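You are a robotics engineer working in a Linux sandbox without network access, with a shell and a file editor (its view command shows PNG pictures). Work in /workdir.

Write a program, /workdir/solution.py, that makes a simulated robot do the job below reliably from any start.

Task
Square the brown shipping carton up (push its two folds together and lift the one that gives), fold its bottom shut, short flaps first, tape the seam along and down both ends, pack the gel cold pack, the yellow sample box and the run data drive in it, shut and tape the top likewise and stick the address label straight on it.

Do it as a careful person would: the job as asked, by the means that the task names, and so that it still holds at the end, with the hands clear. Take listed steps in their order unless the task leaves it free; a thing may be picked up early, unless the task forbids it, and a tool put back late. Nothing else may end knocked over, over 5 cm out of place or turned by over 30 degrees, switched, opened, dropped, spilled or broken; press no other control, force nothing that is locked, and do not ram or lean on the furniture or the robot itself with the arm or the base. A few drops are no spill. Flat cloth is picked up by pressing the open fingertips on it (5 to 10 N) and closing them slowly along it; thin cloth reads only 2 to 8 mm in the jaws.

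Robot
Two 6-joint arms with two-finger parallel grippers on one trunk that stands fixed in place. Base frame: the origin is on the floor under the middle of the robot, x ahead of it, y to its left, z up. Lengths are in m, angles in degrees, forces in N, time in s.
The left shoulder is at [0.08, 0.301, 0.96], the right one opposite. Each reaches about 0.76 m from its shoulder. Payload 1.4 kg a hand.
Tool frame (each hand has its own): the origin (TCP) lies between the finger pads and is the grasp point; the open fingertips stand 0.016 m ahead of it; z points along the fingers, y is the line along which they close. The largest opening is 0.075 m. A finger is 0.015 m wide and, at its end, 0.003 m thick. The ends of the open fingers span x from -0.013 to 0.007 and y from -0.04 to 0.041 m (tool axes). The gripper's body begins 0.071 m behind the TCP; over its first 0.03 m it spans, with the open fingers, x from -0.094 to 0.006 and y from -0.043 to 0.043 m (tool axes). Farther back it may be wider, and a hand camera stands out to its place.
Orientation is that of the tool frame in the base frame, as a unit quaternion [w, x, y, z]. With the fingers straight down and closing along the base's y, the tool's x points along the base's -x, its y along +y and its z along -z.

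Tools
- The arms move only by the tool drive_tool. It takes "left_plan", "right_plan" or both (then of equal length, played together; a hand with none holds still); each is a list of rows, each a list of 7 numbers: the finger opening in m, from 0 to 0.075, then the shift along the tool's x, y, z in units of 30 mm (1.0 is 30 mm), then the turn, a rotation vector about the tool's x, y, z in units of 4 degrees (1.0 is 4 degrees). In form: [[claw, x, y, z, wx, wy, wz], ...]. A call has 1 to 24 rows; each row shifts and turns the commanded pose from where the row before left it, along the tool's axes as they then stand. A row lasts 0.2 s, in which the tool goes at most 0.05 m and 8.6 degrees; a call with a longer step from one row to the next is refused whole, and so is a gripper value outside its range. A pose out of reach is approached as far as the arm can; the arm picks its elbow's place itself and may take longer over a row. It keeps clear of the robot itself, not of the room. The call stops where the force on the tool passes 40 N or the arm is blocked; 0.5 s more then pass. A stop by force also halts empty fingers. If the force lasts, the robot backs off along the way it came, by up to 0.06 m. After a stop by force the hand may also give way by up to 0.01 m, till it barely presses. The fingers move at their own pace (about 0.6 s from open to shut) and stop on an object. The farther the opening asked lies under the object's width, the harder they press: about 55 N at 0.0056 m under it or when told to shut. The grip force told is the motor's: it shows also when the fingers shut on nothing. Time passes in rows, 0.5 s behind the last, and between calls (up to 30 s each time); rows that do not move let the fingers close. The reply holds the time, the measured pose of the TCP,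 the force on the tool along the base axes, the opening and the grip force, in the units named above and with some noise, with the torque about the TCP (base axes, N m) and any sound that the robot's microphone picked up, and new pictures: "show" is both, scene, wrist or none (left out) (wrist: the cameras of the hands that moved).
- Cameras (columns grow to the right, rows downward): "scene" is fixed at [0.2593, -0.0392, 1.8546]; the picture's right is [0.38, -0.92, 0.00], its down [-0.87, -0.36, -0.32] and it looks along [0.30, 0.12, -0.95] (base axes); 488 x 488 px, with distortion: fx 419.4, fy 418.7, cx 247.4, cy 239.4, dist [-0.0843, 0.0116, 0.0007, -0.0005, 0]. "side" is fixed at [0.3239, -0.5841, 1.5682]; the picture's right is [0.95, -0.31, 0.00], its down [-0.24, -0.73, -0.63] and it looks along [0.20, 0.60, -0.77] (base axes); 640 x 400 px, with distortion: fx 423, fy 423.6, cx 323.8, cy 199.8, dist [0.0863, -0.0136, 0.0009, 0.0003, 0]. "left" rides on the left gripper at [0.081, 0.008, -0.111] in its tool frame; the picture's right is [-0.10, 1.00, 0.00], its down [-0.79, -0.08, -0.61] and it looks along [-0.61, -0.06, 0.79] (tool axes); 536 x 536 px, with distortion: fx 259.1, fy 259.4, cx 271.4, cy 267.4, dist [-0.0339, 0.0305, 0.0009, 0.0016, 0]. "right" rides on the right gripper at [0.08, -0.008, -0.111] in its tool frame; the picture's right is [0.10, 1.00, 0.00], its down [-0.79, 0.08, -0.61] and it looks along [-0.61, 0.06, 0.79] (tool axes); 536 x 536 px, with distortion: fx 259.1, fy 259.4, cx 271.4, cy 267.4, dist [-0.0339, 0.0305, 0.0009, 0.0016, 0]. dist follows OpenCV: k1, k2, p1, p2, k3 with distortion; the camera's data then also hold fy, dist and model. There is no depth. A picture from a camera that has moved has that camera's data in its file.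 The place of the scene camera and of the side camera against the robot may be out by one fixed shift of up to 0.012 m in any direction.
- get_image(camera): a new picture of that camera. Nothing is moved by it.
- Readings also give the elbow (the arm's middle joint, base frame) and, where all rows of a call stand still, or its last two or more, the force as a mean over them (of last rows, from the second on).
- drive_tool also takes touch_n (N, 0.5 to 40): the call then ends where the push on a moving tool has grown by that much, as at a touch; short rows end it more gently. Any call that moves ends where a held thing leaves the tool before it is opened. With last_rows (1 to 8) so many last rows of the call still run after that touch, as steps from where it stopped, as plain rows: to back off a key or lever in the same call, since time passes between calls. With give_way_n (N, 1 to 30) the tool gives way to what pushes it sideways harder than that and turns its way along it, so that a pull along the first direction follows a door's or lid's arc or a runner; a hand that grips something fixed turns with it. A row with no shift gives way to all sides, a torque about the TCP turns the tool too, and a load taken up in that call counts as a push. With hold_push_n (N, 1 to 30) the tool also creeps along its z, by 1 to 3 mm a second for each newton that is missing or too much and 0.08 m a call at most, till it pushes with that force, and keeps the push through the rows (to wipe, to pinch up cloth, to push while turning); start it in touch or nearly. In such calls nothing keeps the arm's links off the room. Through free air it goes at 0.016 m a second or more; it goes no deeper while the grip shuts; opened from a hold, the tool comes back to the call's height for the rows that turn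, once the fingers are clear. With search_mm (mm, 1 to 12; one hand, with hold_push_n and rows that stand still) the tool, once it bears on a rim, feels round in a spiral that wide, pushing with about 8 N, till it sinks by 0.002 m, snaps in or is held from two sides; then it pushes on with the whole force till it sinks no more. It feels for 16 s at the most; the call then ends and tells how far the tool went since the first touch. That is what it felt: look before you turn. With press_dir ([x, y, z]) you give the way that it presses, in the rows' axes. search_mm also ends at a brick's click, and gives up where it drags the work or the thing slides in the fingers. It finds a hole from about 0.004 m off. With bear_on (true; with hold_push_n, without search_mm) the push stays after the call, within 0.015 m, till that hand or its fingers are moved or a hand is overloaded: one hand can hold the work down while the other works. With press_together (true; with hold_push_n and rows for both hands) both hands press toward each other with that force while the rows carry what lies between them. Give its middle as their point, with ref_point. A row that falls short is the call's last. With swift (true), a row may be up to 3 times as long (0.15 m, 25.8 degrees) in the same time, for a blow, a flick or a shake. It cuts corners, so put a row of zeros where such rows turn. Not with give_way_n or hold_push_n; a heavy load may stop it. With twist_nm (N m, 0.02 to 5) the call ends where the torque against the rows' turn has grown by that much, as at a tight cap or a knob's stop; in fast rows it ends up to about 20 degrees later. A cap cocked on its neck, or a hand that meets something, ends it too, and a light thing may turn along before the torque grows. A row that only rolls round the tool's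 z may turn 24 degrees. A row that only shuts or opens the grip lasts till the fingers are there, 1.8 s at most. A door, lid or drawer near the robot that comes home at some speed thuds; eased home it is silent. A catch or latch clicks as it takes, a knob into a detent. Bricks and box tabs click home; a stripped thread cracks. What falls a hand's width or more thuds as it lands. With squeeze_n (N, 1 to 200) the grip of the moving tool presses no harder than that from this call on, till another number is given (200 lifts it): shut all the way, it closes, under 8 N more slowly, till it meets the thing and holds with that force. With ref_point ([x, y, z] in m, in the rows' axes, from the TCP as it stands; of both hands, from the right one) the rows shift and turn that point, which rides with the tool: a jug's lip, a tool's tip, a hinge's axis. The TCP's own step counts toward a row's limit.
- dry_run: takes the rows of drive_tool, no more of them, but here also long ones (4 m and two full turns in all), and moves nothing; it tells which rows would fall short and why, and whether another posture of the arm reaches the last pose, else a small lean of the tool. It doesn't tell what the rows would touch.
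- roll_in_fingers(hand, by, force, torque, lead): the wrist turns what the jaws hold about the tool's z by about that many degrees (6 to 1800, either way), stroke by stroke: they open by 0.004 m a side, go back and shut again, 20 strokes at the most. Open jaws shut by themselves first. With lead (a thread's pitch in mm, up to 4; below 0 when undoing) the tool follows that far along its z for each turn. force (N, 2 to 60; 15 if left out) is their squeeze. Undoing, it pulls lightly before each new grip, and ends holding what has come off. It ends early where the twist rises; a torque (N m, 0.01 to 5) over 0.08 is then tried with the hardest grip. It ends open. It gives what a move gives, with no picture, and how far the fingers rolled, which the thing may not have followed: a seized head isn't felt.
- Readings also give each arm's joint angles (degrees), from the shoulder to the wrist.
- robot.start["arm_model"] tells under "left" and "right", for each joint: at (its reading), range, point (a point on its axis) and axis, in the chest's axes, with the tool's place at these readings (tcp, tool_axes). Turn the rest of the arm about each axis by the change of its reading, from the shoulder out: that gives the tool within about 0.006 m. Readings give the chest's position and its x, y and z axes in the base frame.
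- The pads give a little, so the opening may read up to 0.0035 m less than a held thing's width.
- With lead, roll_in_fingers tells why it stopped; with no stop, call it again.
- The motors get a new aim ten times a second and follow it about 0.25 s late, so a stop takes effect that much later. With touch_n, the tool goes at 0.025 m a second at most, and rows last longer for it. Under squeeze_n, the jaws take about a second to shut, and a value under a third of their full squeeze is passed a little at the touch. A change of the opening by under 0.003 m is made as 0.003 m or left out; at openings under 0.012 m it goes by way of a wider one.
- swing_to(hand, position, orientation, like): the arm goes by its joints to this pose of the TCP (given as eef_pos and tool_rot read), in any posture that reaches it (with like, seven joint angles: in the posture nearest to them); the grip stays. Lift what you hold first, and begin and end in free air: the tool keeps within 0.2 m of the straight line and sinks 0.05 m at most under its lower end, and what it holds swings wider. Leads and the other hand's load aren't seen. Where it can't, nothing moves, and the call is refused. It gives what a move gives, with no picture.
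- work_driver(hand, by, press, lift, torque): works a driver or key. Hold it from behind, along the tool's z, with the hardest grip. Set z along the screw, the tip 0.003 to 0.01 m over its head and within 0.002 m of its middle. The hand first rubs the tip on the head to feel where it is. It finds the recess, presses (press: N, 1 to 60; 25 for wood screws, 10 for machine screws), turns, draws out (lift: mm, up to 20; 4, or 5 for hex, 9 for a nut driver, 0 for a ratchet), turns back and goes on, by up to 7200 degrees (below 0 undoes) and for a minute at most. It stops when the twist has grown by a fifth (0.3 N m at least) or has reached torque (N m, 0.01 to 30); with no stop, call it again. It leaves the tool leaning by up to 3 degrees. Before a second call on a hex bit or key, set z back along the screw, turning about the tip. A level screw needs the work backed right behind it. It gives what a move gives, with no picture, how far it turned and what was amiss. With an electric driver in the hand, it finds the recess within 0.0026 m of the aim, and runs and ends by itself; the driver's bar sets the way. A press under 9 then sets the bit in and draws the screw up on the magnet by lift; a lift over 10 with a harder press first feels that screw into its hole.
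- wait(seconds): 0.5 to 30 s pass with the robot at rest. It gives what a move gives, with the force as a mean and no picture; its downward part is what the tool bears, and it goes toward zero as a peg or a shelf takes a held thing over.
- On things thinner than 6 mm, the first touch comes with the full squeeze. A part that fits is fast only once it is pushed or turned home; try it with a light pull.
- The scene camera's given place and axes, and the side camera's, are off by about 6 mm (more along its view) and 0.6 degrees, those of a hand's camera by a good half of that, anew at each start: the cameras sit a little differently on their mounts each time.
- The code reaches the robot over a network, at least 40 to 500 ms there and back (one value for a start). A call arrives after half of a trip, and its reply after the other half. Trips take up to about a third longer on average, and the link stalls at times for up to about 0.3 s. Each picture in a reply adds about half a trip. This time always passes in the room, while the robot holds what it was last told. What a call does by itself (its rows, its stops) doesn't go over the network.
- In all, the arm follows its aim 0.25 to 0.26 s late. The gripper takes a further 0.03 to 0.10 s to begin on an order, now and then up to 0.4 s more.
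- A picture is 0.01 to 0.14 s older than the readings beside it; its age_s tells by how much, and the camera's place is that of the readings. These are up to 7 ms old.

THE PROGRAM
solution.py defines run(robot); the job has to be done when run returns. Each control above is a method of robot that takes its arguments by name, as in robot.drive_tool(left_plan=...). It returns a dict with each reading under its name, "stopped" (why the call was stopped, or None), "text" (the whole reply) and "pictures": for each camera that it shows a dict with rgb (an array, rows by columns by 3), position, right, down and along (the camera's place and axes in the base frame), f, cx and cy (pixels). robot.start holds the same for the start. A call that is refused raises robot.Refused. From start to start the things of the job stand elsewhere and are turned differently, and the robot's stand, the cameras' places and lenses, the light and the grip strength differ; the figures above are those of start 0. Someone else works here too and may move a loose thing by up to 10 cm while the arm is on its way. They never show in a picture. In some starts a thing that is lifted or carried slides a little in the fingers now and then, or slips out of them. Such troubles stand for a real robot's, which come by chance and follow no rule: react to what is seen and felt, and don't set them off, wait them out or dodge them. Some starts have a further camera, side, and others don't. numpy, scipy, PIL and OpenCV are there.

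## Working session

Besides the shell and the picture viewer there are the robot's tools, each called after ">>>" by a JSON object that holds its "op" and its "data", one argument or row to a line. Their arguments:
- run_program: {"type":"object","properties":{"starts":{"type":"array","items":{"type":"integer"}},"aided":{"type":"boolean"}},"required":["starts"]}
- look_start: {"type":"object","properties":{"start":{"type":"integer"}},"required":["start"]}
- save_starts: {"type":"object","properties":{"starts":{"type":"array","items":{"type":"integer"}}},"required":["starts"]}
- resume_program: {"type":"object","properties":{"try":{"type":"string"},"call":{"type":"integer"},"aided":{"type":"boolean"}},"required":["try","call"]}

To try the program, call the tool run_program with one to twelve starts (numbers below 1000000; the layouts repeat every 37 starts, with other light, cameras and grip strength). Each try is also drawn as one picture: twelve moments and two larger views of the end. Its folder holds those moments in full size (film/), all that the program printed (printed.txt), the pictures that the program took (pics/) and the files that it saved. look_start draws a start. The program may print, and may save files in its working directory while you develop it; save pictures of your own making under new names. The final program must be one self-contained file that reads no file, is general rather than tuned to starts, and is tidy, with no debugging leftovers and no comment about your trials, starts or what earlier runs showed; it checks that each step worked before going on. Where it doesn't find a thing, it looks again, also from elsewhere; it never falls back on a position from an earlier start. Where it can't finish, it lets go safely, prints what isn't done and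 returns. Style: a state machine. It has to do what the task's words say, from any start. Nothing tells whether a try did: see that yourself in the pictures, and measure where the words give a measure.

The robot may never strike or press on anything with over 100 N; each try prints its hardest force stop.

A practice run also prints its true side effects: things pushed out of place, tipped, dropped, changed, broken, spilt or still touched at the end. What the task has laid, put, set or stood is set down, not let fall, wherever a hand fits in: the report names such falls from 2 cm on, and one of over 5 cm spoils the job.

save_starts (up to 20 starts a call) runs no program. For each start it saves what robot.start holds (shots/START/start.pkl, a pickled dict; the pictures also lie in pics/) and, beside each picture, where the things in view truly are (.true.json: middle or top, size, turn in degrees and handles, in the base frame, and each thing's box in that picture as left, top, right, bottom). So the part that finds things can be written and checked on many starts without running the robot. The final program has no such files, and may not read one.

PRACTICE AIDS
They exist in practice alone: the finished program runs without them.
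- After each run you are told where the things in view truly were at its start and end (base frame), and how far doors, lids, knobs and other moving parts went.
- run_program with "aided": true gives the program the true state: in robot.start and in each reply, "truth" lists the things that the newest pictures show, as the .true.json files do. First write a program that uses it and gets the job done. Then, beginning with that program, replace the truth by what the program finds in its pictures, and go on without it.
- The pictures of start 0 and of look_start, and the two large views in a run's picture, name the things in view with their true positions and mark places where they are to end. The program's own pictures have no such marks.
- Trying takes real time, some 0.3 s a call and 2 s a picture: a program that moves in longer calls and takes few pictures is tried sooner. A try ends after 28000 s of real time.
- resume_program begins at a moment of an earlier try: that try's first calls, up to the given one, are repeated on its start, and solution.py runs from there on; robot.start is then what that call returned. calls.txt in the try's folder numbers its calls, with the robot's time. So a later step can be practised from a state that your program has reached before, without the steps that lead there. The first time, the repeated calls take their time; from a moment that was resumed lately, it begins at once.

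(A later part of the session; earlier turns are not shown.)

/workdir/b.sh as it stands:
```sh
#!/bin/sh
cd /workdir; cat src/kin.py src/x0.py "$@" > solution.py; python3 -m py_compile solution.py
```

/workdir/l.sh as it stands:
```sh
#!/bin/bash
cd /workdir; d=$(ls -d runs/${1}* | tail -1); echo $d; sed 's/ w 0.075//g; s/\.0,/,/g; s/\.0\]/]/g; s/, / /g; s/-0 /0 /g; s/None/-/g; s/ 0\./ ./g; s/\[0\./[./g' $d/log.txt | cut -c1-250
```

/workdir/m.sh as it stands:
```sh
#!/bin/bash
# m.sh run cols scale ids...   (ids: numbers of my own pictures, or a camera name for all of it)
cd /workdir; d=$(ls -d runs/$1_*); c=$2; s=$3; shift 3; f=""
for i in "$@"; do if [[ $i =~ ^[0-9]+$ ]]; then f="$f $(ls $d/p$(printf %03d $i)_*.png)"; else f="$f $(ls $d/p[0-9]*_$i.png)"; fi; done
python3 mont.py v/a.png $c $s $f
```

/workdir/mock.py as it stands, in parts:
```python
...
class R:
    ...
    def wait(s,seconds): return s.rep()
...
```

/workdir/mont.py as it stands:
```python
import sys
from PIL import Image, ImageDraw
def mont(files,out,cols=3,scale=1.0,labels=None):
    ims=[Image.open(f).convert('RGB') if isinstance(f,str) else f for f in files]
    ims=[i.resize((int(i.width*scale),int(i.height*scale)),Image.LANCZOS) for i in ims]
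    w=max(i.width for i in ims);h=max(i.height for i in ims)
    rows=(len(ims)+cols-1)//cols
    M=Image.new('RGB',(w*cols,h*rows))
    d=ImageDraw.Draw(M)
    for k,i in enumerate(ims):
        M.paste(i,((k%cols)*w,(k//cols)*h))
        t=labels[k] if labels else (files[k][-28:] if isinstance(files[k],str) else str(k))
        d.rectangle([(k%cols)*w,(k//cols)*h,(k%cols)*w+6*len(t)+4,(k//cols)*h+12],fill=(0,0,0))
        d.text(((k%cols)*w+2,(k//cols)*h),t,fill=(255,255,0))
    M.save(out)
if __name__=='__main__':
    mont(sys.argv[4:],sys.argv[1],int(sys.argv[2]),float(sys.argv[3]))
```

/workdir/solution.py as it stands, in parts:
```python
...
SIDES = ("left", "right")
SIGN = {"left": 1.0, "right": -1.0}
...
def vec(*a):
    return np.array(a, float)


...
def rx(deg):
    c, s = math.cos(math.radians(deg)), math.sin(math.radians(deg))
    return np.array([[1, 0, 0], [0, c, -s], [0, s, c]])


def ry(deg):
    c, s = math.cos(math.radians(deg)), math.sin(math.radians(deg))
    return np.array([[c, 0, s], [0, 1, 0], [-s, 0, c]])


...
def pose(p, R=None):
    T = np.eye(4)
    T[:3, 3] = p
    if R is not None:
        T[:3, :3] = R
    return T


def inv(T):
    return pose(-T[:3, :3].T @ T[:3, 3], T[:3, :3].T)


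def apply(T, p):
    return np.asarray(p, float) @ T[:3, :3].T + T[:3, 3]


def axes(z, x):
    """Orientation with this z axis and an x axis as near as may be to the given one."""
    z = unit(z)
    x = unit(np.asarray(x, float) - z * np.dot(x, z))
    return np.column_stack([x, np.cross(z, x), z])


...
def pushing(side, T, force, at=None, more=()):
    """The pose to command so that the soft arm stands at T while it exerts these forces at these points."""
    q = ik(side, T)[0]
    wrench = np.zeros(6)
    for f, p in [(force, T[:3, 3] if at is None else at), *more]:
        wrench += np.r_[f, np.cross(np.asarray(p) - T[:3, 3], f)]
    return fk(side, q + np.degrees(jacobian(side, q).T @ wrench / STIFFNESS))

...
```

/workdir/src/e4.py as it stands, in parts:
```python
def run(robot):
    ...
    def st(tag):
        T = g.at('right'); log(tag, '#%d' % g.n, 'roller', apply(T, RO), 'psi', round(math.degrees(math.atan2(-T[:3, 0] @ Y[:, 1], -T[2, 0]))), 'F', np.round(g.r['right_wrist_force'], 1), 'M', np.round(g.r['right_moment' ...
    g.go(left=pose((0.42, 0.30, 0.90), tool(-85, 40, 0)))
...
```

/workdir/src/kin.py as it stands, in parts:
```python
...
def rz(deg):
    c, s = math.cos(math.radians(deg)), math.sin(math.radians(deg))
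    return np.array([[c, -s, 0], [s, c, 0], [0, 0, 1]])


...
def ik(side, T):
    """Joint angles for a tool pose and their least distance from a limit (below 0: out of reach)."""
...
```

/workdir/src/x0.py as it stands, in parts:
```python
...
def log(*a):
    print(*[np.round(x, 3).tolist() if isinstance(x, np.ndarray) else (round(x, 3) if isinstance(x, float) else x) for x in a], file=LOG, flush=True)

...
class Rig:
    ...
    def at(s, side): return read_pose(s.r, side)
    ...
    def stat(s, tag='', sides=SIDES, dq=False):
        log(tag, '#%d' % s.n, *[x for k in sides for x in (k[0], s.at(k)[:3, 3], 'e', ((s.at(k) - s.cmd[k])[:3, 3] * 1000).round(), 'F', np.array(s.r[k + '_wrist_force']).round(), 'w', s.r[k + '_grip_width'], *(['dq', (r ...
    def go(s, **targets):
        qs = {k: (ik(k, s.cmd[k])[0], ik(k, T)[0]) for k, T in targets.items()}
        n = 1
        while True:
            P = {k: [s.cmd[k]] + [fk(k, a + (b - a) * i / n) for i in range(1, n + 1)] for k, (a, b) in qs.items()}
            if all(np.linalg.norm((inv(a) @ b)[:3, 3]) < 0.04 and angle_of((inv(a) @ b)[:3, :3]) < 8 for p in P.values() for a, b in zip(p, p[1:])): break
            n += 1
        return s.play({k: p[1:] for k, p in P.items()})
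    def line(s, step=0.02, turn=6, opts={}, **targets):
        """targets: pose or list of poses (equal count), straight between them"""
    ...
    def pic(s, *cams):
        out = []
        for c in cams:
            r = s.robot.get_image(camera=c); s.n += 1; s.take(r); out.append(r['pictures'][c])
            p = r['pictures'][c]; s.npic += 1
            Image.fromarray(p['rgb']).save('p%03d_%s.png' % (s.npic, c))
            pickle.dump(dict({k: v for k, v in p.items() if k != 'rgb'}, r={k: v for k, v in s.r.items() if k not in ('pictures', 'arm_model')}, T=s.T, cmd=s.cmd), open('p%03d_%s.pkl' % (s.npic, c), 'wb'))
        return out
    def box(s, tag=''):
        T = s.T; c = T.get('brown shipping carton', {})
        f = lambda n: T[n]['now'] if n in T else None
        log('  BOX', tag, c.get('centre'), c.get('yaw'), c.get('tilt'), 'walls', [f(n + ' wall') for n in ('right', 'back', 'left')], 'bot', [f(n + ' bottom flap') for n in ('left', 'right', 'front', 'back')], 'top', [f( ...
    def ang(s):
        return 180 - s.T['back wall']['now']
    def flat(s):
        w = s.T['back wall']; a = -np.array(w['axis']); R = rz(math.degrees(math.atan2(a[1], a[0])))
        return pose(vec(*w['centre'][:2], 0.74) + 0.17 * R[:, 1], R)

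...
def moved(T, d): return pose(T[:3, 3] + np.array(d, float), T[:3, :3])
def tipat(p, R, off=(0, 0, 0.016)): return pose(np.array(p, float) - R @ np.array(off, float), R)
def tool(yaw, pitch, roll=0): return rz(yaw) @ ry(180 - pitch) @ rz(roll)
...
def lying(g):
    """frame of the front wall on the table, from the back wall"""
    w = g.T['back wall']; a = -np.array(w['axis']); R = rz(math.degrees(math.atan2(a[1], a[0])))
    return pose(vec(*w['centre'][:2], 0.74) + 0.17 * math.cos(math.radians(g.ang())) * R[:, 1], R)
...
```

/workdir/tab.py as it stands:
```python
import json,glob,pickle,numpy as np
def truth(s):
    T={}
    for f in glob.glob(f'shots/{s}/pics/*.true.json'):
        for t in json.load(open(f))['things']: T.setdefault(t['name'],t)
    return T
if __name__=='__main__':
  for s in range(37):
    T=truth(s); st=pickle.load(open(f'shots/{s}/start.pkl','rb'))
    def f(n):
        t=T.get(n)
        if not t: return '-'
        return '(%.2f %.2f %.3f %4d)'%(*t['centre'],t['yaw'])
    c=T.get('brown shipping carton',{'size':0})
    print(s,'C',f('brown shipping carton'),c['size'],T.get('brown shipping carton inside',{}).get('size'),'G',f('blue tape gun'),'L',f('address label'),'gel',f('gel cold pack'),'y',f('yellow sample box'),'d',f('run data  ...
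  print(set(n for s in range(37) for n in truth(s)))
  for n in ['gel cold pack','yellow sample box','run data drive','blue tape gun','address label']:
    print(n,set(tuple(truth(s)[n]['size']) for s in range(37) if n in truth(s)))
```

View /workdir/v/a.png

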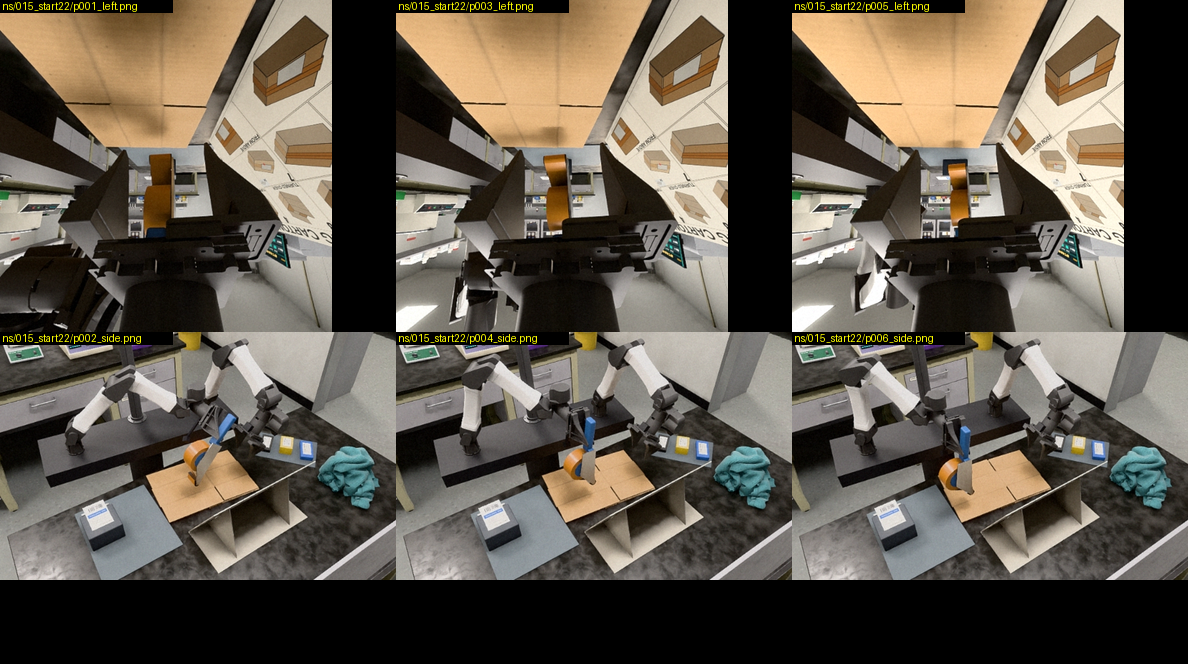

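```bash
cd /workdir
cat > /tmp/lay.py <<'EOF'
import sys; sys.path.insert(0,'/workdir')
import numpy as np, math, cv2
from tab import truth
from PIL import Image
S=330
def draw(s):
    t={k.replace('brown shipping carton ',''):v for k,v in truth(s).items()}
    im=np.full((int(0.75*S),int(1.35*S),3),255,np.uint8)
    px=lambda p:(int((0.75-p[1])*S),int((0.8-p[0])*S))
    def rect(c,sx,sy,yaw,col,th=1):
        R=np.array([[math.cos(math.radians(yaw)),-math.sin(math.radians(yaw))],[math.sin(math.radians(yaw)),math.cos(math.radians(yaw))]])
        P=[px(np.array(c[:2])+R@np.array([a*sx/2,b*sy/2])) for a,b in((1,1),(1,-1),(-1,-1),(-1,1))]
        cv2.polylines(im,[np.array(P)],True,col,th) if th>0 else cv2.fillPoly(im,[np.array(P)],col)
    for k,v in t.items():
        if 'size' in v and 'centre' in v and k not in('brown shipping carton',): rect(v['centre'],v['size'][0],v['size'][1],v['yaw'],(0,0,255) if 'gun' in k else (90,90,90))
    w=t['back wall']; a=-np.array(w['axis']); yaw=math.degrees(math.atan2(a[1],a[0])); ey=np.array([-a[1],a[0]])
    rect(np.array(w['centre'][:2])+0.085*ey,0.27,0.41,yaw,(220,130,0),2)
    for y in(.3,-.3): cv2.circle(im,px((0.06,y)),8,(255,0,0),-1)
    cv2.drawMarker(im,px((0.4,0)),(0,160,0),0,10); cv2.putText(im,str(s),(4,18),0,0.6,(0,0,0),2); cv2.rectangle(im,(0,0),(im.shape[1]-1,im.shape[0]-1),(0,0,0))
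    return im
ims=[draw(s) for s in map(int,sys.argv[1:])]
while len(ims)%3: ims.append(ims[0]*0+255)
Image.fromarray(np.vstack([np.hstack(ims[i:i+3]) for i in range(0,len(ims),3)])).save('/workdir/v/a.png')
EOF
python3 /tmp/lay.py 0 1 2 3 4 5 6 7 8 9 10 11 12 13 14
```

```text
Traceback (most recent call last):
  File "/tmp/lay.py", line 21, in <module>
    ims=[draw(s) for s in map(int,sys.argv[1:])]
         ~~~~^^^
  File "/tmp/lay.py", line 16, in draw
    w=t['back wall']; a=-np.array(w['axis']); yaw=math.degrees(math.atan2(a[1],a[0])); ey=np.array([-a[1],a[0]])
      ~^^^^^^^^^^^^^
KeyError: 'back wall'
```

View /workdir/v/a.png

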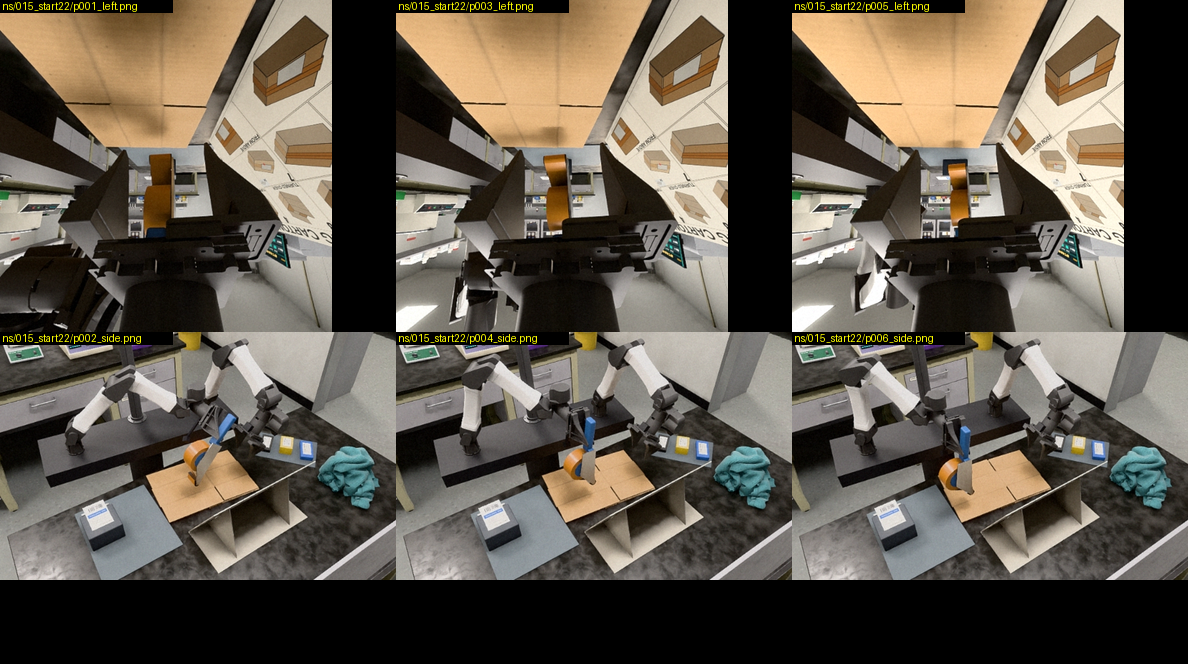

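```bash
cd /workdir && python3 - <<'EOF'
s=open('/tmp/lay.py').read()
s=s.replace("""    w=t['back wall']; a=-np.array(w['axis']); yaw=math.degrees(math.atan2(a[1],a[0])); ey=np.array([-a[1],a[0]])
    rect(np.array(w['centre'][:2])+0.085*ey,0.27,0.41,yaw,(220,130,0),2)""","""    n=[k for k in ('back wall','left wall','right wall') if k in t][0]; w=t[n]; a=-np.array(w['axis']); yaw=math.degrees(math.atan2(a[1],a[0])); ey=np.array([-a[1],a[0]])
    rect(np.array(w['centre'][:2])+{'back wall':0.085,'left wall':-0.12,'right wall':0.12}[n]*ey,0.27,0.41,yaw,(220,130,0),2)""")
open('lay.py','w').write(s)
EOF
python3 lay.py 0 1 2 3 4 5 6 7 8 9 10 11 12 13 14
```

```text
(no output)
```

View /workdir/v/a.png

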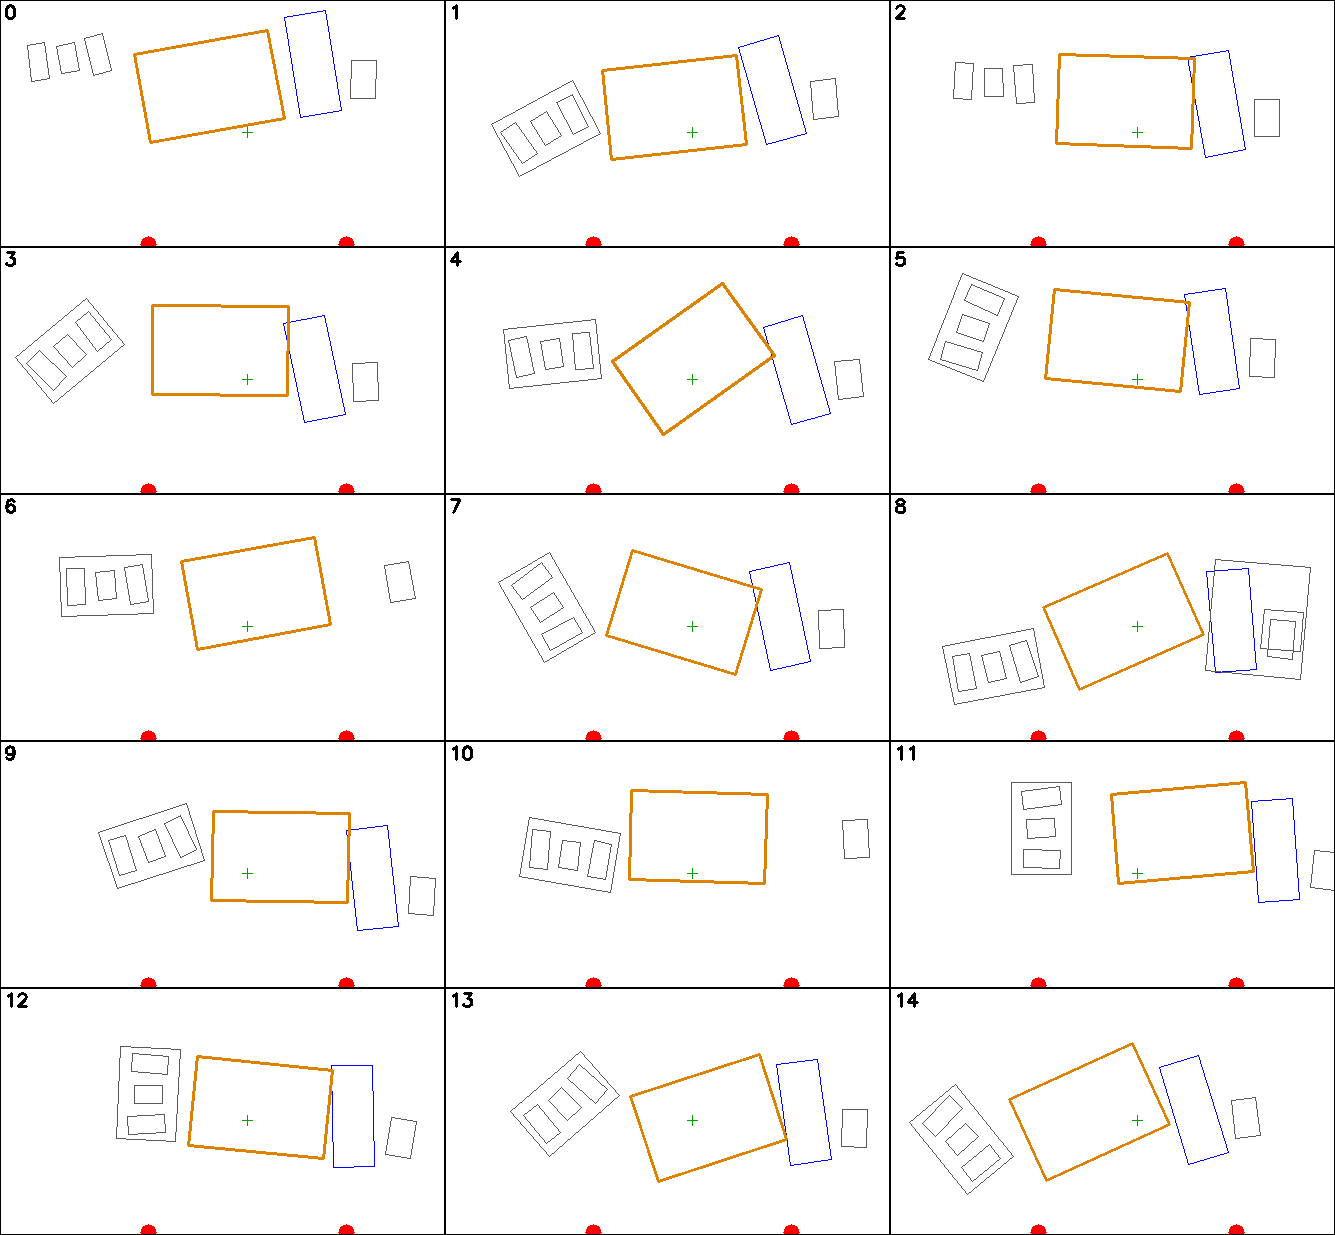

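```bash
cd /workdir && cat >> src/x0.py <<'EOF'

def opening(g, drag=0.04):
    g.claw['left'] = 0.0; g.claw['right'] = 0.0
    g.go(left=pose((0.3, 0.4, 0.95), tool(0, 10)), right=pose((0.3, -0.2, 0.95), tool(0, 10))); g.pic('scene', 'side')
    F = g.flat()
    def H(side, y, z, t=0, f=0, fz=0):
        s = SIGN[side]; p = apply(F, [0, y, z])
        return pushing(side, tipat(p, F[:3, :3] @ rx(-s * t) @ ry(180 - 8)), F[:3, :3] @ vec(0, -s * f, -fz), p)
    def st(tag):
        o = [tag, g.ang(), 'backz', g.T['back wall']['centre'][2]]
        for k in SIDES:
            T = inv(F) @ g.at(k); o += [k[0], (apply(T, [0, 0, 0.016]) * 1000).round(), np.round(g.r[k + '_wrist_force'])]
        log(*o)
    L = lambda *a, **k: H('left', *a, **k); Rr = lambda *a, **k: H('right', *a, **k)
    g.go(left=L(0.0, 0.10), right=Rr(-0.28, 0.15))
    g.line(left=[L(0.0, 0.03), L(0.0, 0.011, fz=12), L(drag, 0.011, fz=12, f=-6), L(drag, 0.06)], step=0.012); g.pic('side'); F = g.flat()
    tl, tr = 10, -5
    g.line(left=L(0.135, 0.04, tl), right=Rr(-0.305, 0.04, tr))
    g.line(left=L(0.135, 0, tl, fz=3), right=Rr(-0.305, 0, tr, fz=3), step=0.006)
    for f, z in ((9, 0), (18, 0.003), (25, 0.006), (25, 0.014), (22, 0.024), (18, 0.04), (13, 0.06), (9, 0.09), (5, 0.12)):
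        a = math.asin((z + 0.006) / 0.17)
        g.line(left=L(0.123, 0, tl, f * 0.9, 6), right=Rr(-0.123 - 0.17 * math.cos(a), z, tr + z * 200, f, 2 if z == 0 else -0.5), step=0.01, turn=2); st((f, z))
    g.line(left=[L(0.135, 0, tl), L(0.14, 0.2, tl)], right=[Rr(-0.27, 0.12, 19), Rr(-0.29, 0.2, 19)]); g.pic('side'); g.box('open')
EOF
cat > src/e5.py <<'EOF'

def run(robot):
    g = Rig(robot); opening(g)
    if g.ang() < 20: return
    F = lying(g)
    def pin(F, x, y, z, f=(0, 0, 0)):
        p = apply(F, [x, y, z]); return pushing('left', tipat(p, F[:3, :3] @ axes([1, 0, -0.9], [0, 1, 0])), F[:3, :3] @ vec(*f), p)
    g.go(left=pin(F, -0.19, 0.05, 0.2)); g.line(left=[pin(F, -0.16, 0.0, 0.04), pin(F, -0.115, 0.0, 0.02), pin(F, -0.115, 0.0, 0.005, (0, 0, -10))], step=0.015)
    g.line(right=moved(g.cmd['right'], (0, -0.05, 0.03)))
    g.line(left=[pin(F, -0.115, -0.02, 0.005, (0, -5, -10)), pin(F, -0.115, -0.14, 0.005, (0, -5, -10)), pin(F, -0.115, -0.15, 0.005, (0, 0, -10))], step=0.012); g.pic('side'); g.box('dragged')
    F = lying(g)
    def W(a, off=0, f=0):
        c, s = math.cos(math.radians(a)), math.sin(math.radians(a)); n = vec(0, s, c)
        p = apply(F, vec(-0.01, -0.118, 0.004) + 0.14 * vec(0, -c, s) - (0.006 + off) * n)
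        return pushing('right', tipat(p, F[:3, :3] @ rx(np.interp(a, [40, 90, 150], [70, 55, 25])) @ ry(172)), F[:3, :3] @ (f * n), p)
    for top in (70, 90, 110, 130, 150, 165):
        a0 = g.ang()
        g.line(right=W(a0, 0.03))
        g.line(right=[W(a, 0, 2) for a in np.linspace(a0, top, 6)], step=0.012); held = g.ang(); f = g.r['right_wrist_force']
        g.line(right=[W(a, 0.02) for a in np.linspace(top, a0, 6)], step=0.015); g.pic('side'); log('#%d' % g.n, 'held', held, f, 'free', g.ang())
    robot.wait(seconds=10); g.n += 1; g.pic('side'); g.box(); robot.wait(seconds=0.5); log(g.n + 1); pickle.dump(g.cmd, open('cmd.pkl', 'wb'))
EOF
./b.sh src/e5.py; sed -i 's/if g.ang() < 20: return/pass/' solution.py;  python3 mock.py 3; ./b.sh src/e5.py
```

```text
!! margin right -3.998 [42.0, 80.0, 14.0, 63.0, 78.0, 47.0]
!! margin right -4.0 [41.0, 78.0, 14.0, 65.0, 77.0, 46.0]
!! margin right -3.997 [43.0, 84.0, 14.0, 60.0, 78.0, 48.0]
!! margin right -4.0 [43.0, 81.0, 14.0, 62.0, 78.0, 47.0]
```

>>> {"op": "run_program", "data": {
  "starts": [3],
  "aided": true
}}

```text
start 3: the program ran to its end; ended at 37 s after 20 calls; force stops 0; side effects: none; picture: runs/016_start3/film.png
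truly, at the start (base frame, m): brown shipping carton middle [0.489, 0.168, 0.742], turned -91.0 degrees; gel cold pack middle [0.426, 0.609, 0.757], turned -134.0 degrees; brown shipping carton inside top [0.444, 0.168, 0.828], turned -91.0 degrees; yellow sample box middle [0.485, 0.538, 0.765], turned -137.0 degrees; run data drive middle [0.544, 0.467, 0.754], turned -141.0 degrees; address label middle [0.391, -0.358, 0.821], turned -88.0 degrees; brown shipping carton back bottom flap middle [0.392, -0.001, 0.752], turned to 0.0 degrees (shut 90.0, open 0.0); brown shipping carton right bottom flap middle [0.396, -0.036, 0.745], turned to -0.0 degrees (shut 90.0, open 0.0); brown shipping carton front bottom flap middle [0.395, 0.169, 0.742], turned to 0.0 degrees (shut 90.0, open 0.0); brown shipping carton back wall middle [0.486, -0.002, 0.752], turned to 178.0 degrees (shut 90.0, open 0.0); brown shipping carton left bottom flap middle [0.399, 0.204, 0.749], turned to 0.0 degrees (shut 90.0, open 0.0); blue tape gun middle [0.43, -0.203, 0.774], turned 12.0 degrees; brown shipping carton left wall middle [0.489, 0.203, 0.749], turned to 2.0 degrees (shut 90.0, open 0.0); brown shipping carton back top flap middle [0.58, -0.004, 0.752], turned to 0.0 degrees (shut 90.0, open 0.0); outgoing goods board middle [0.485, 0.538, 0.742], turned -140.0 degrees; brown shipping carton front top flap middle [0.583, 0.166, 0.742], turned to 0.0 degrees (shut 90.0, open 0.0)
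truly, at the end (base frame, m): brown shipping carton middle [0.491, 0.21, 0.742], turned -92.0 degrees; gel cold pack middle [0.426, 0.609, 0.757], turned -134.0 degrees; brown shipping carton inside top [0.446, 0.212, 0.828], turned -92.0 degrees; yellow sample box middle [0.485, 0.538, 0.765], turned -137.0 degrees; run data drive middle [0.544, 0.467, 0.754], turned -141.0 degrees; address label middle [0.391, -0.358, 0.821], turned -88.0 degrees; blue tape gun middle [0.43, -0.203, 0.774], turned 12.0 degrees; brown shipping carton right wall middle [0.482, 0.005, 0.751], turned to 6.0 degrees (shut 90.0, open 0.0); brown shipping carton back wall middle [0.484, 0.041, 0.763], turned to 174.0 degrees (shut 90.0, open 0.0); brown shipping carton left wall middle [0.492, 0.246, 0.754], turned to 6.0 degrees (shut 90.0, open 0.0); brown shipping carton right bottom flap middle [0.392, 0.009, 0.751], turned to -0.1 degrees (shut 90.0, open 0.0); brown shipping carton right top flap middle [0.572, 0.002, 0.751], turned to -0.1 degrees (shut 90.0, open 0.0); brown shipping carton back bottom flap middle [0.39, 0.045, 0.763], turned to 0.0 degrees (shut 90.0, open 0.0); brown shipping carton left bottom flap middle [0.402, 0.249, 0.754], turned to 0.0 degrees (shut 90.0, open 0.0); brown shipping carton back top flap middle [0.577, 0.037, 0.763], turned to 0.0 degrees (shut 90.0, open 0.0); brown shipping carton left top flap middle [0.582, 0.242, 0.754], turned to -0.0 degrees (shut 90.0, open 0.0)
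truly, parts that move: brown shipping carton back bottom flap turns from 90 (shut) to 0 (open) degrees: 0 at the start, 0 to 0 on the way, 0 at the end; brown shipping carton right bottom flap turns from 90 (shut) to 0 (open) degrees: -0 at the start, -0.1 to -0 on the way, -0.1 at the end; brown shipping carton front bottom flap turns from 90 (shut) to 0 (open) degrees: 0 at the start, 0 to 0.1 on the way, 0 at the end; brown shipping carton back wall turns from 90 (shut) to 0 (open) degrees: 178 at the start, 135 to 178 on the way, 174 at the end; brown shipping carton left bottom flap turns from 90 (shut) to 0 (open) degrees: 0 at the start, 0 to 0 on the way, 0 at the end; brown shipping carton left wall turns from 90 (shut) to 0 (open) degrees: 2 at the start, 2 to 45 on the way, 6 at the end; brown shipping carton back top flap turns from 90 (shut) to 0 (open) degrees: 0 at the start, 0 to 0 on the way, 0 at the end; brown shipping carton front top flap turns from 90 (shut) to 0 (open) degrees: 0 at the start, 0 to 0 on the way, -0 at the end
```

```bash
cd /workdir && ./l.sh; ./m.sh 016 4 0.5 side
```

```text
runs/016_start3
(9 0) 2.0 backz .752 l [-1 128 -0] [1 10 8] r [-7 -285 2] [0 -8 2]
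(18 .003) 2.0 backz .752 l [-1 125 0] [1 18 8] r [-13 -282 3] [-2 -14 -1]
(25 .006) 3.1 backz .755 l [-1 122 0] [1 23 8] r [-20 -280 6] [3 -18 -1]
(25 .014) 7.1 backz .767 l [-1 122 0] [1 21 7] r [-22 -279 18] [4 -17 0]
(22 .024) 10.7 backz .777 l [-1 123 -0] [-1 18 7] r [-22 -278 28] [2 -16 1]
(18 .04) 16.5 backz .794 l [-1 125 -0] [2 18 8] r [-22 -275 44] [-2 -15 1]
(13 .06) 23.5 backz .813 l [0 127 -0] [2 14 6] r [-19 -270 63] [2 -7 2]
(9 .09) 34.3 backz .841 l [-1 128 -0] [0 10 8] r [-17 -256 91] [0 -6 0]
(5 .12) 45.0 backz .866 l [0 130 -0] [2 6 7] r [-8 -238 115] [3 -2 0]
  BOX open [.491 .21 .742] -92.0 0 walls [- 174 6] bot [0 -0.1 0 0] top [0 - 0 0]
```

View /workdir/v/a.png

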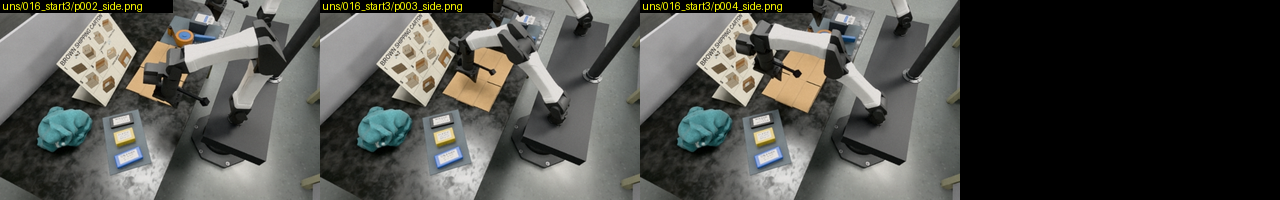

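```bash
cd /workdir && python3 - <<'EOF'
s=open('src/x0.py').read()
i=s.index("    g.line(left=[L(0.135, 0, tl), L(0.14, 0.2, tl)]")
s=s[:i]+'''    for group in ((55, 70, 85, 100), (110, 122)):
        Ls, Rs = [], []
        for a in group:
            d = np.interp(a, [48, 110], [0, 0.16]); c, s = math.cos(math.radians(a)), math.sin(math.radians(a))
            Ls.append(L(0.125 - d, 0.001, max(tl, a - 62), 3, 1)); Rs.append(Rr(-0.121 - 0.16 * c - d, 0.16 * s, tr + a * 0.4, 2))
        g.line(left=Ls, right=Rs, step=0.01, turn=4); st(a)
    g.line(right=[Rr(-0.13 - 0.15 * math.cos(math.radians(a)) - d, 0.15 * math.sin(math.radians(a)), 44) for a in (105, 90, 70, 55)] + [Rr(-0.42, 0.2, 30)], step=0.012)
    g.line(left=[L(0.0, 0.02, 55), L(0.05, 0.2, 20)]); g.pic('side'); g.box('open')
'''
open('src/x0.py','w').write(s)
s=open('src/e5.py').read()
s=s.replace("    g.line(right=moved(g.cmd['right'], (0, -0.05, 0.03)))\n","")
i=s.index("    g.line(left=[pin(F, -0.115, -0.02"); j=s.index("    F = lying(g)\n    def W")
s=s[:i]+"    g.pic('side'); g.box('pinned')\n"+s[j:]
s=s.replace("(70, 90, 110, 130, 150, 165)","(90, 120, 140, 150, 160)").replace("[70, 55, 25]","[55, 50, 25]")
open('src/e5.py','w').write(s)
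EOF
./b.sh src/e5.py; sed -i 's/if g.ang() < 20: return/return/' solution.py;  python3 mock.py 3; ./b.sh src/e5.py
```

```text
ok
```

>>> {"op": "run_program", "data": {
  "starts": [3],
  "aided": true
}}

```text
start 3: the program ran to its end; ended at 127 s after 50 calls; force stops 0; side effects: parcel front bottom is still touched; picture: runs/017_start3/film.png
truly, at the start (base frame, m): brown shipping carton middle [0.489, 0.168, 0.742], turned -91.0 degrees; gel cold pack middle [0.426, 0.609, 0.757], turned -134.0 degrees; brown shipping carton inside top [0.444, 0.168, 0.828], turned -91.0 degrees; yellow sample box middle [0.485, 0.538, 0.765], turned -137.0 degrees; run data drive middle [0.544, 0.467, 0.754], turned -141.0 degrees; address label middle [0.391, -0.358, 0.821], turned -88.0 degrees; brown shipping carton back bottom flap middle [0.392, -0.001, 0.752], turned to 0.0 degrees (shut 90.0, open 0.0); brown shipping carton right bottom flap middle [0.396, -0.036, 0.745], turned to -0.0 degrees (shut 90.0, open 0.0); brown shipping carton front bottom flap middle [0.395, 0.169, 0.742], turned to 0.0 degrees (shut 90.0, open 0.0); brown shipping carton back wall middle [0.486, -0.002, 0.752], turned to 178.0 degrees (shut 90.0, open 0.0); brown shipping carton left bottom flap middle [0.399, 0.204, 0.749], turned to 0.0 degrees (shut 90.0, open 0.0); blue tape gun middle [0.43, -0.203, 0.774], turned 12.0 degrees; brown shipping carton left wall middle [0.489, 0.203, 0.749], turned to 2.0 degrees (shut 90.0, open 0.0); brown shipping carton back top flap middle [0.58, -0.004, 0.752], turned to 0.0 degrees (shut 90.0, open 0.0); outgoing goods board middle [0.485, 0.538, 0.742], turned -140.0 degrees; brown shipping carton front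 top flap middle [0.583, 0.166, 0.742], turned to 0.0 degrees (shut 90.0, open 0.0)
truly, at the end (base frame, m): brown shipping carton middle [0.498, 0.079, 0.742], turned -84.0 degrees; gel cold pack middle [0.426, 0.609, 0.757], turned -134.0 degrees; brown shipping carton inside top [0.454, 0.074, 0.828], turned -84.0 degrees; yellow sample box middle [0.485, 0.538, 0.765], turned -137.0 degrees; run data drive middle [0.544, 0.467, 0.754], turned -141.0 degrees; address label middle [0.391, -0.358, 0.821], turned -88.0 degrees; brown shipping carton front bottom flap middle [0.405, 0.069, 0.742], turned to -0.0 degrees (shut 90.0, open 0.0); brown shipping carton right bottom flap middle [0.42, -0.05, 0.829], turned to -0.0 degrees (shut 90.0, open 0.0); brown shipping carton right wall middle [0.51, -0.041, 0.829], turned to 91.1 degrees (shut 90.0, open 0.0); brown shipping carton left bottom flap middle [0.396, 0.193, 0.829], turned to 0.0 degrees (shut 90.0, open 0.0); blue tape gun middle [0.43, -0.203, 0.774], turned 12.0 degrees; brown shipping carton back bottom flap middle [0.404, 0.073, 0.915], turned to 0.0 degrees (shut 90.0, open 0.0); brown shipping carton right top flap middle [0.599, -0.032, 0.829], turned to -0.0 degrees (shut 90.0, open 0.0); brown shipping carton left wall middle [0.486, 0.202, 0.829], turned to 91.1 degrees (shut 90.0, open 0.0); brown shipping carton back wall middle [0.498, 0.082, 0.915], turned to 88.9 degrees (shut 90.0, open 0.0); packing tool board middle [0.443, -0.281, 0.742], turned -88.0 degrees
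truly, parts that move: brown shipping carton back bottom flap turns from 90 (shut) to 0 (open) degrees: 0 at the start, 0 to 0 on the way, 0 at the end; brown shipping carton right bottom flap turns from 90 (shut) to 0 (open) degrees: -0 at the start, -0 to -0 on the way, -0 at the end; brown shipping carton front bottom flap turns from 90 (shut) to 0 (open) degrees: 0 at the start, 0 to 0.1 on the way, -0 at the end; brown shipping carton back wall turns from 90 (shut) to 0 (open) degrees: 178 at the start, 45 to 178 on the way, 88.9 at the end; brown shipping carton left bottom flap turns from 90 (shut) to 0 (open) degrees: 0 at the start, 0 to 0 on the way, 0 at the end; brown shipping carton left wall turns from 90 (shut) to 0 (open) degrees: 2 at the start, 2 to 135 on the way, 91.1 at the end; brown shipping carton back top flap turns from 90 (shut) to 0 (open) degrees: 0 at the start, 0 to 0 on the way, 0 at the end; brown shipping carton front top flap turns from 90 (shut) to 0 (open) degrees: 0 at the start, 0 to 0.3 on the way, 0.3 at the end
```

```bash
cd /workdir && ./l.sh | tail -n +8; ./m.sh 017 3 0.6 4 5 6 8 10 11
```

```text
(13 .06) 22.4 backz .81 l [-1 126 -0] [0 12 10] r [-21 -272 60] [-2 -10 1]
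(9 .09) 33.1 backz .838 l [-1 127 -0] [-2 9 6] r [-17 -260 88] [2 -6 0]
(5 .12) 44.7 backz .865 l [-1 129 -0] [0 5 7] r [-8 -240 114] [-1 -4 -1]
100 98.5 backz .92 l [2 -5 2] [-1 2 -0] r [-3 -226 153] [5 0 0]
122 120.6 backz .895 l [1 -32 3] [-2 1 2] r [2 -196 146] [-2 -3 1]
  BOX open [.484 .046 .742] -94.0 0 walls [- 130 50] bot [0 0 .1 0] top [0 - .3 0]
  BOX pinned [.484 .046 .742] -94.0 0 walls [- 130 50] bot [0 0 0 0] top [0 - .3 0]
#31 held 90.0 [.5 -0.5 .1] free 51.0
#35 held 119.0 [-2.8 -0.9 -0.3] free 55.1
#39 held 135.0 [-5.8 -5.4 2.8] free 76.3
#43 held 135.0 [-7.2 -9.4 8] free 86.6
#47 held 135.0 [-4.8 -9 12.2] free 91.1
  BOX  [.498 .079 .742] -84.0 0 walls [- 88.9 91.1] bot [0 0 0 0] top [0 - .3 0]
50
```

View /workdir/v/a.png

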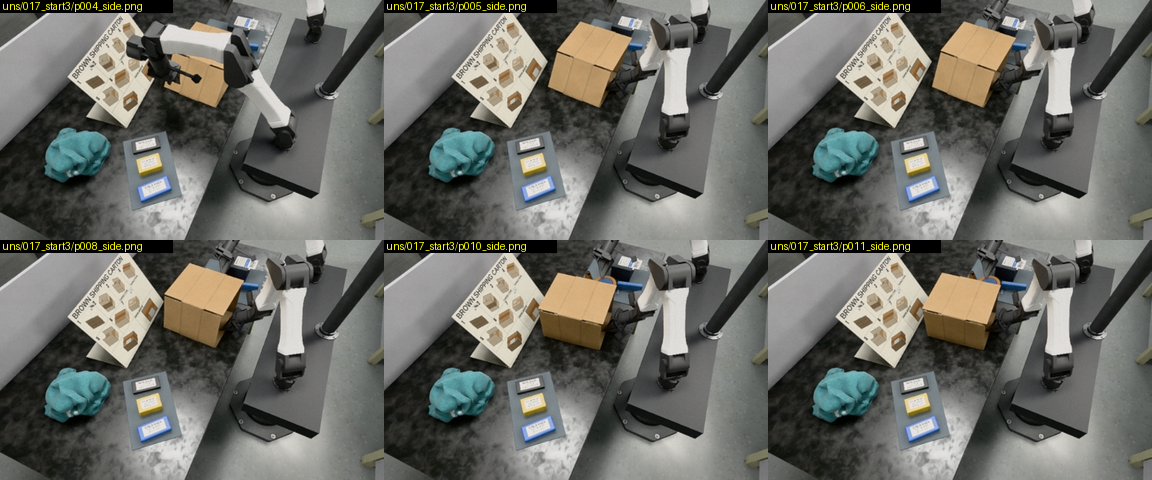

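```bash
cd /workdir
cat > /tmp/s1.py <<'EOF'
exec(open('/workdir/src/kin.py').read())
def gunpose(c,yaw,s,z,psi,beta,gx=0.04):
    Y=rz(yaw); G=Y@rx(-psi)@np.column_stack([[0,0,-1],[0,-1,0],[-1,0,0]])
    p=vec(c[0],c[1],z)+s*Y[:,1]
    T=pose(p,G)@pose((-0.235,0.033,0))@pose((gx,0,-0.005),axes([math.sin(math.radians(beta)),0,-math.cos(math.radians(beta))],[1,0,0]))
    return T
def path(H): return [(-.14,H-.055,-20),(-.134,H,-10),(-.1,H+.012,0),(0,H+.012,25),(.12,H+.012,50),(.134,H-.055,58),(.134,H-.055,35)]
for beta in (0,15,30):
  print('beta',beta)
  for x in (0.36,0.40,0.44,0.48,0.52,0.56):
    row=[]
    for y in (-0.1,-0.05,0,0.05,0.1):
        ms={yaw:min(ik('right',gunpose((x,y),yaw,*p,beta))[1] for H in (0.931,0.85) for p in path(H)) for yaw in range(-40,111,10)}
        ok=[k for k,m in ms.items() if m>8]
        row.append('%4s..%-4s'%(min(ok),max(ok)) if ok else '    --    ')
    print(x,' '.join(row))
EOF
python3 /tmp/s1.py
```

```text
beta 0
0.36   20..40     20..40     20..50     30..60     40..70  
0.4   10..40     10..40     20..50     30..60     40..70  
0.44    0..40     10..40     20..50     30..60     40..60  
0.48    0..40     10..40     20..50     30..60     40..60  
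0.52   10..40     10..50     20..50     30..50     40..50  
0.56   10..40     20..40     30..40     30..40     40..40  
beta 15
0.36   10..60     20..70     30..70     40..70     50..70  
0.4   10..60     20..60     30..60     40..60     50..60  
0.44   10..50     20..60     30..60     40..60     50..50  
0.48   10..50     20..50     30..50     40..50     50..50  
0.52   20..40     20..40     30..40     40..40       --    
0.56   20..30     30..30     30..30       --         --    
beta 30
0.36   30..50     40..60     40..60     50..60       --    
0.4   30..50     40..50     40..50     50..50       --    
0.44   30..40     30..40     40..40       --         --    
0.48   30..30       --         --         --         --    
0.52     --         --         --         --         --    
0.56     --         --         --         --         --    
```

```bash
cd /workdir && cat >> src/x0.py <<'EOF'

def best(side, options, make, tag=''):
    sc = [(min(min(ik(side, T)[1] for T in make(o)), 15) - 0.01 * i, i) for i, o in enumerate(options)]
    m, i = max(sc); log('best', tag, side, options[i], round(m, 1)); return options[i]
def restore(g, text):
    for k, v in text.items(): g.cmd[k] = np.array(v[0]); g.claw[k] = v[1]
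def mark(g, tag):
    g.r = g.robot.wait(seconds=0.5); g.n += 1; log('MARK', tag, g.n)
    json.dump({k: (g.cmd[k].round(6).tolist(), g.claw[k]) for k in SIDES}, open('mark_%s.json' % tag, 'w'))
def walls(g, tag=''):
    log('  W', tag, *[(n[0], g.T[n + ' wall']['centre']) for n in ('left', 'right', 'back') if n + ' wall' in g.T])
EOF
python3 - <<'EOF'
import pickle,json
c=pickle.load(open('/workdir/runs/017_start3/cmd.pkl','rb'))
json.dump({k:(v.round(6).tolist(),0.0) for k,v in c.items()},open('/workdir/runs/017_start3/mark_end.json','w'))
EOF
cat > r.sh <<'EOF'
#!/bin/bash
# r.sh RUN mark files... : build with the commanded poses of that mark
cd /workdir; m=$(cat runs/$1_*/mark_$2.json); shift 2; (cat src/kin.py src/x0.py; echo "SAVED = $m"; cat "$@") > solution.py; python3 -m py_compile solution.py
EOF
chmod +x r.sh
cat > src/e6.py <<'EOF'

def run(robot):
    g = Rig(robot); restore(g, SAVED); g.pic('side'); F = lying(g)
    T = g.at('left'); g.line(left=[moved(T, (0, 0, 0.02)), moved(T, (-0.06, 0, 0.05)), moved(T, (-0.08, 0.12, 0.15))], right=moved(g.cmd['right'], (0, -0.03, 0.08)))
    B0 = F @ pose((0, 0, 0.089)); C = vec(0.46, 0.05, 0.74); YAW = 35
    y0 = math.degrees(math.atan2(F[1, 0], F[0, 0]))
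    def B(t, lift=0.012):
        r = 90 * t; c = B0[:3, 3] * (1 - t) + C * t; c[2] = 0.74 + 0.135 * math.sin(math.radians(r)) + 0.089 * math.cos(math.radians(r)) + lift
        return pose(c, rz(y0 + (YAW - y0) * t) @ ry(r))
    def hand(side, Bx, o, gap=0, f=0):
        s = SIGN[side]; e, flip = o; z = vec(math.sin(math.radians(e)), -s * math.cos(math.radians(e)), 0)
        p = apply(Bx, [0, s * (0.124 + gap + 0.008 * abs(math.sin(math.radians(e)))), 0])
        return pushing(side, tipat(p, Bx[:3, :3] @ axes(z, [flip, 0, 0])), Bx[:3, 1] * -s * f, p)
    O = {k: best(k, [(e, 1) for e in (30, 40, 20, 10, 0, -15)] + [(e, -1) for e in (30, 40, 20)], lambda o: [hand(k, B(t), o, gp, f) for t in (0, .3, .6, 1) for gp, f in ((0.03, 0), (0, 7))]) for k in SIDES}
    both = lambda f: {k: f(k) for k in SIDES}
    g.claw = {k: 0.06 for k in SIDES}
    g.go(**both(lambda k: moved(hand(k, B(0, 0), O[k], 0.04), (0, 0, 0.1))))
    g.line(**both(lambda k: [hand(k, B(0, 0), O[k], 0.03), hand(k, B(0, 0), O[k], 0, 0), hand(k, B(0, 0), O[k], 0, 7)]), step=0.012); g.pic('side'); g.stat('held')
    g.line(**both(lambda k: [hand(k, B(t), O[k], 0, 7) for t in np.linspace(0, 1, 10)] + [hand(k, B(1, -0.004), O[k], 0, 7)]), step=0.012); g.stat('turned')
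    g.line(**both(lambda k: [hand(k, B(1, -0.004), O[k], 0.03), moved(hand(k, B(1, 0), O[k], 0.05), (0, 0, 0.1))]), step=0.012); g.pic('side', 'scene'); g.box(); walls(g)
    mark(g, 'stand')
EOF
./r.sh 017 end src/e6.py; python3 mock.py runs/017_start3/p011_side.pkl v | cut -c1-150
```

```text
best  left (20, 1) -18.3
best  right (40, -1) -23.8
!! margin left -0.709 [-17.0, 36.0, 142.0, -89.0, 9.0, -90.0]
!! margin left -19.844 [-8.0, 63.0, 135.0, -108.0, 14.0, -90.0]
!! margin right -2.357 [7.0, 64.0, 116.0, -90.0, 41.0, 90.0]
held #5 l [0.465, 0.201, 0.88] e [-1.0, 4.0, 51.0] F [-2.0, 4.0, 10.0] w 0.06 r [0.484, -0.041, 0.827] e [0.0, 1.0, -3.0] F [1.0, 1.0, -0.0] w 0.06
!! margin left -19.059 [-7.0, 61.0, 136.0, -107.0, 13.0, -90.0]
!! margin right -23.224 [13.0, 83.0, 14.0, 111.0, 43.0, 55.0]
turned #7 l [0.378, 0.157, 0.929] e [-7.0, 0.0, 39.0] F [-2.0, 4.0, 10.0] w 0.06 r [0.453, -0.06, 0.876] e [1.0, 1.0, -3.0] F [1.0, 1.0, -0.0] w 0.06
!! margin right -34.538 [6.0, 74.0, 14.0, 123.0, 48.0, 50.0]
  BOX  [0.498, 0.079, 0.742] -84.0 0 walls [None, 88.9, 91.1] bot [0.0, -0.0, -0.0, 0.0] top [0.0, None, 0.3, 0.0]
  W  ('l', [0.486, 0.202, 0.829]) ('b', [0.498, 0.082, 0.915])
MARK stand 11
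```

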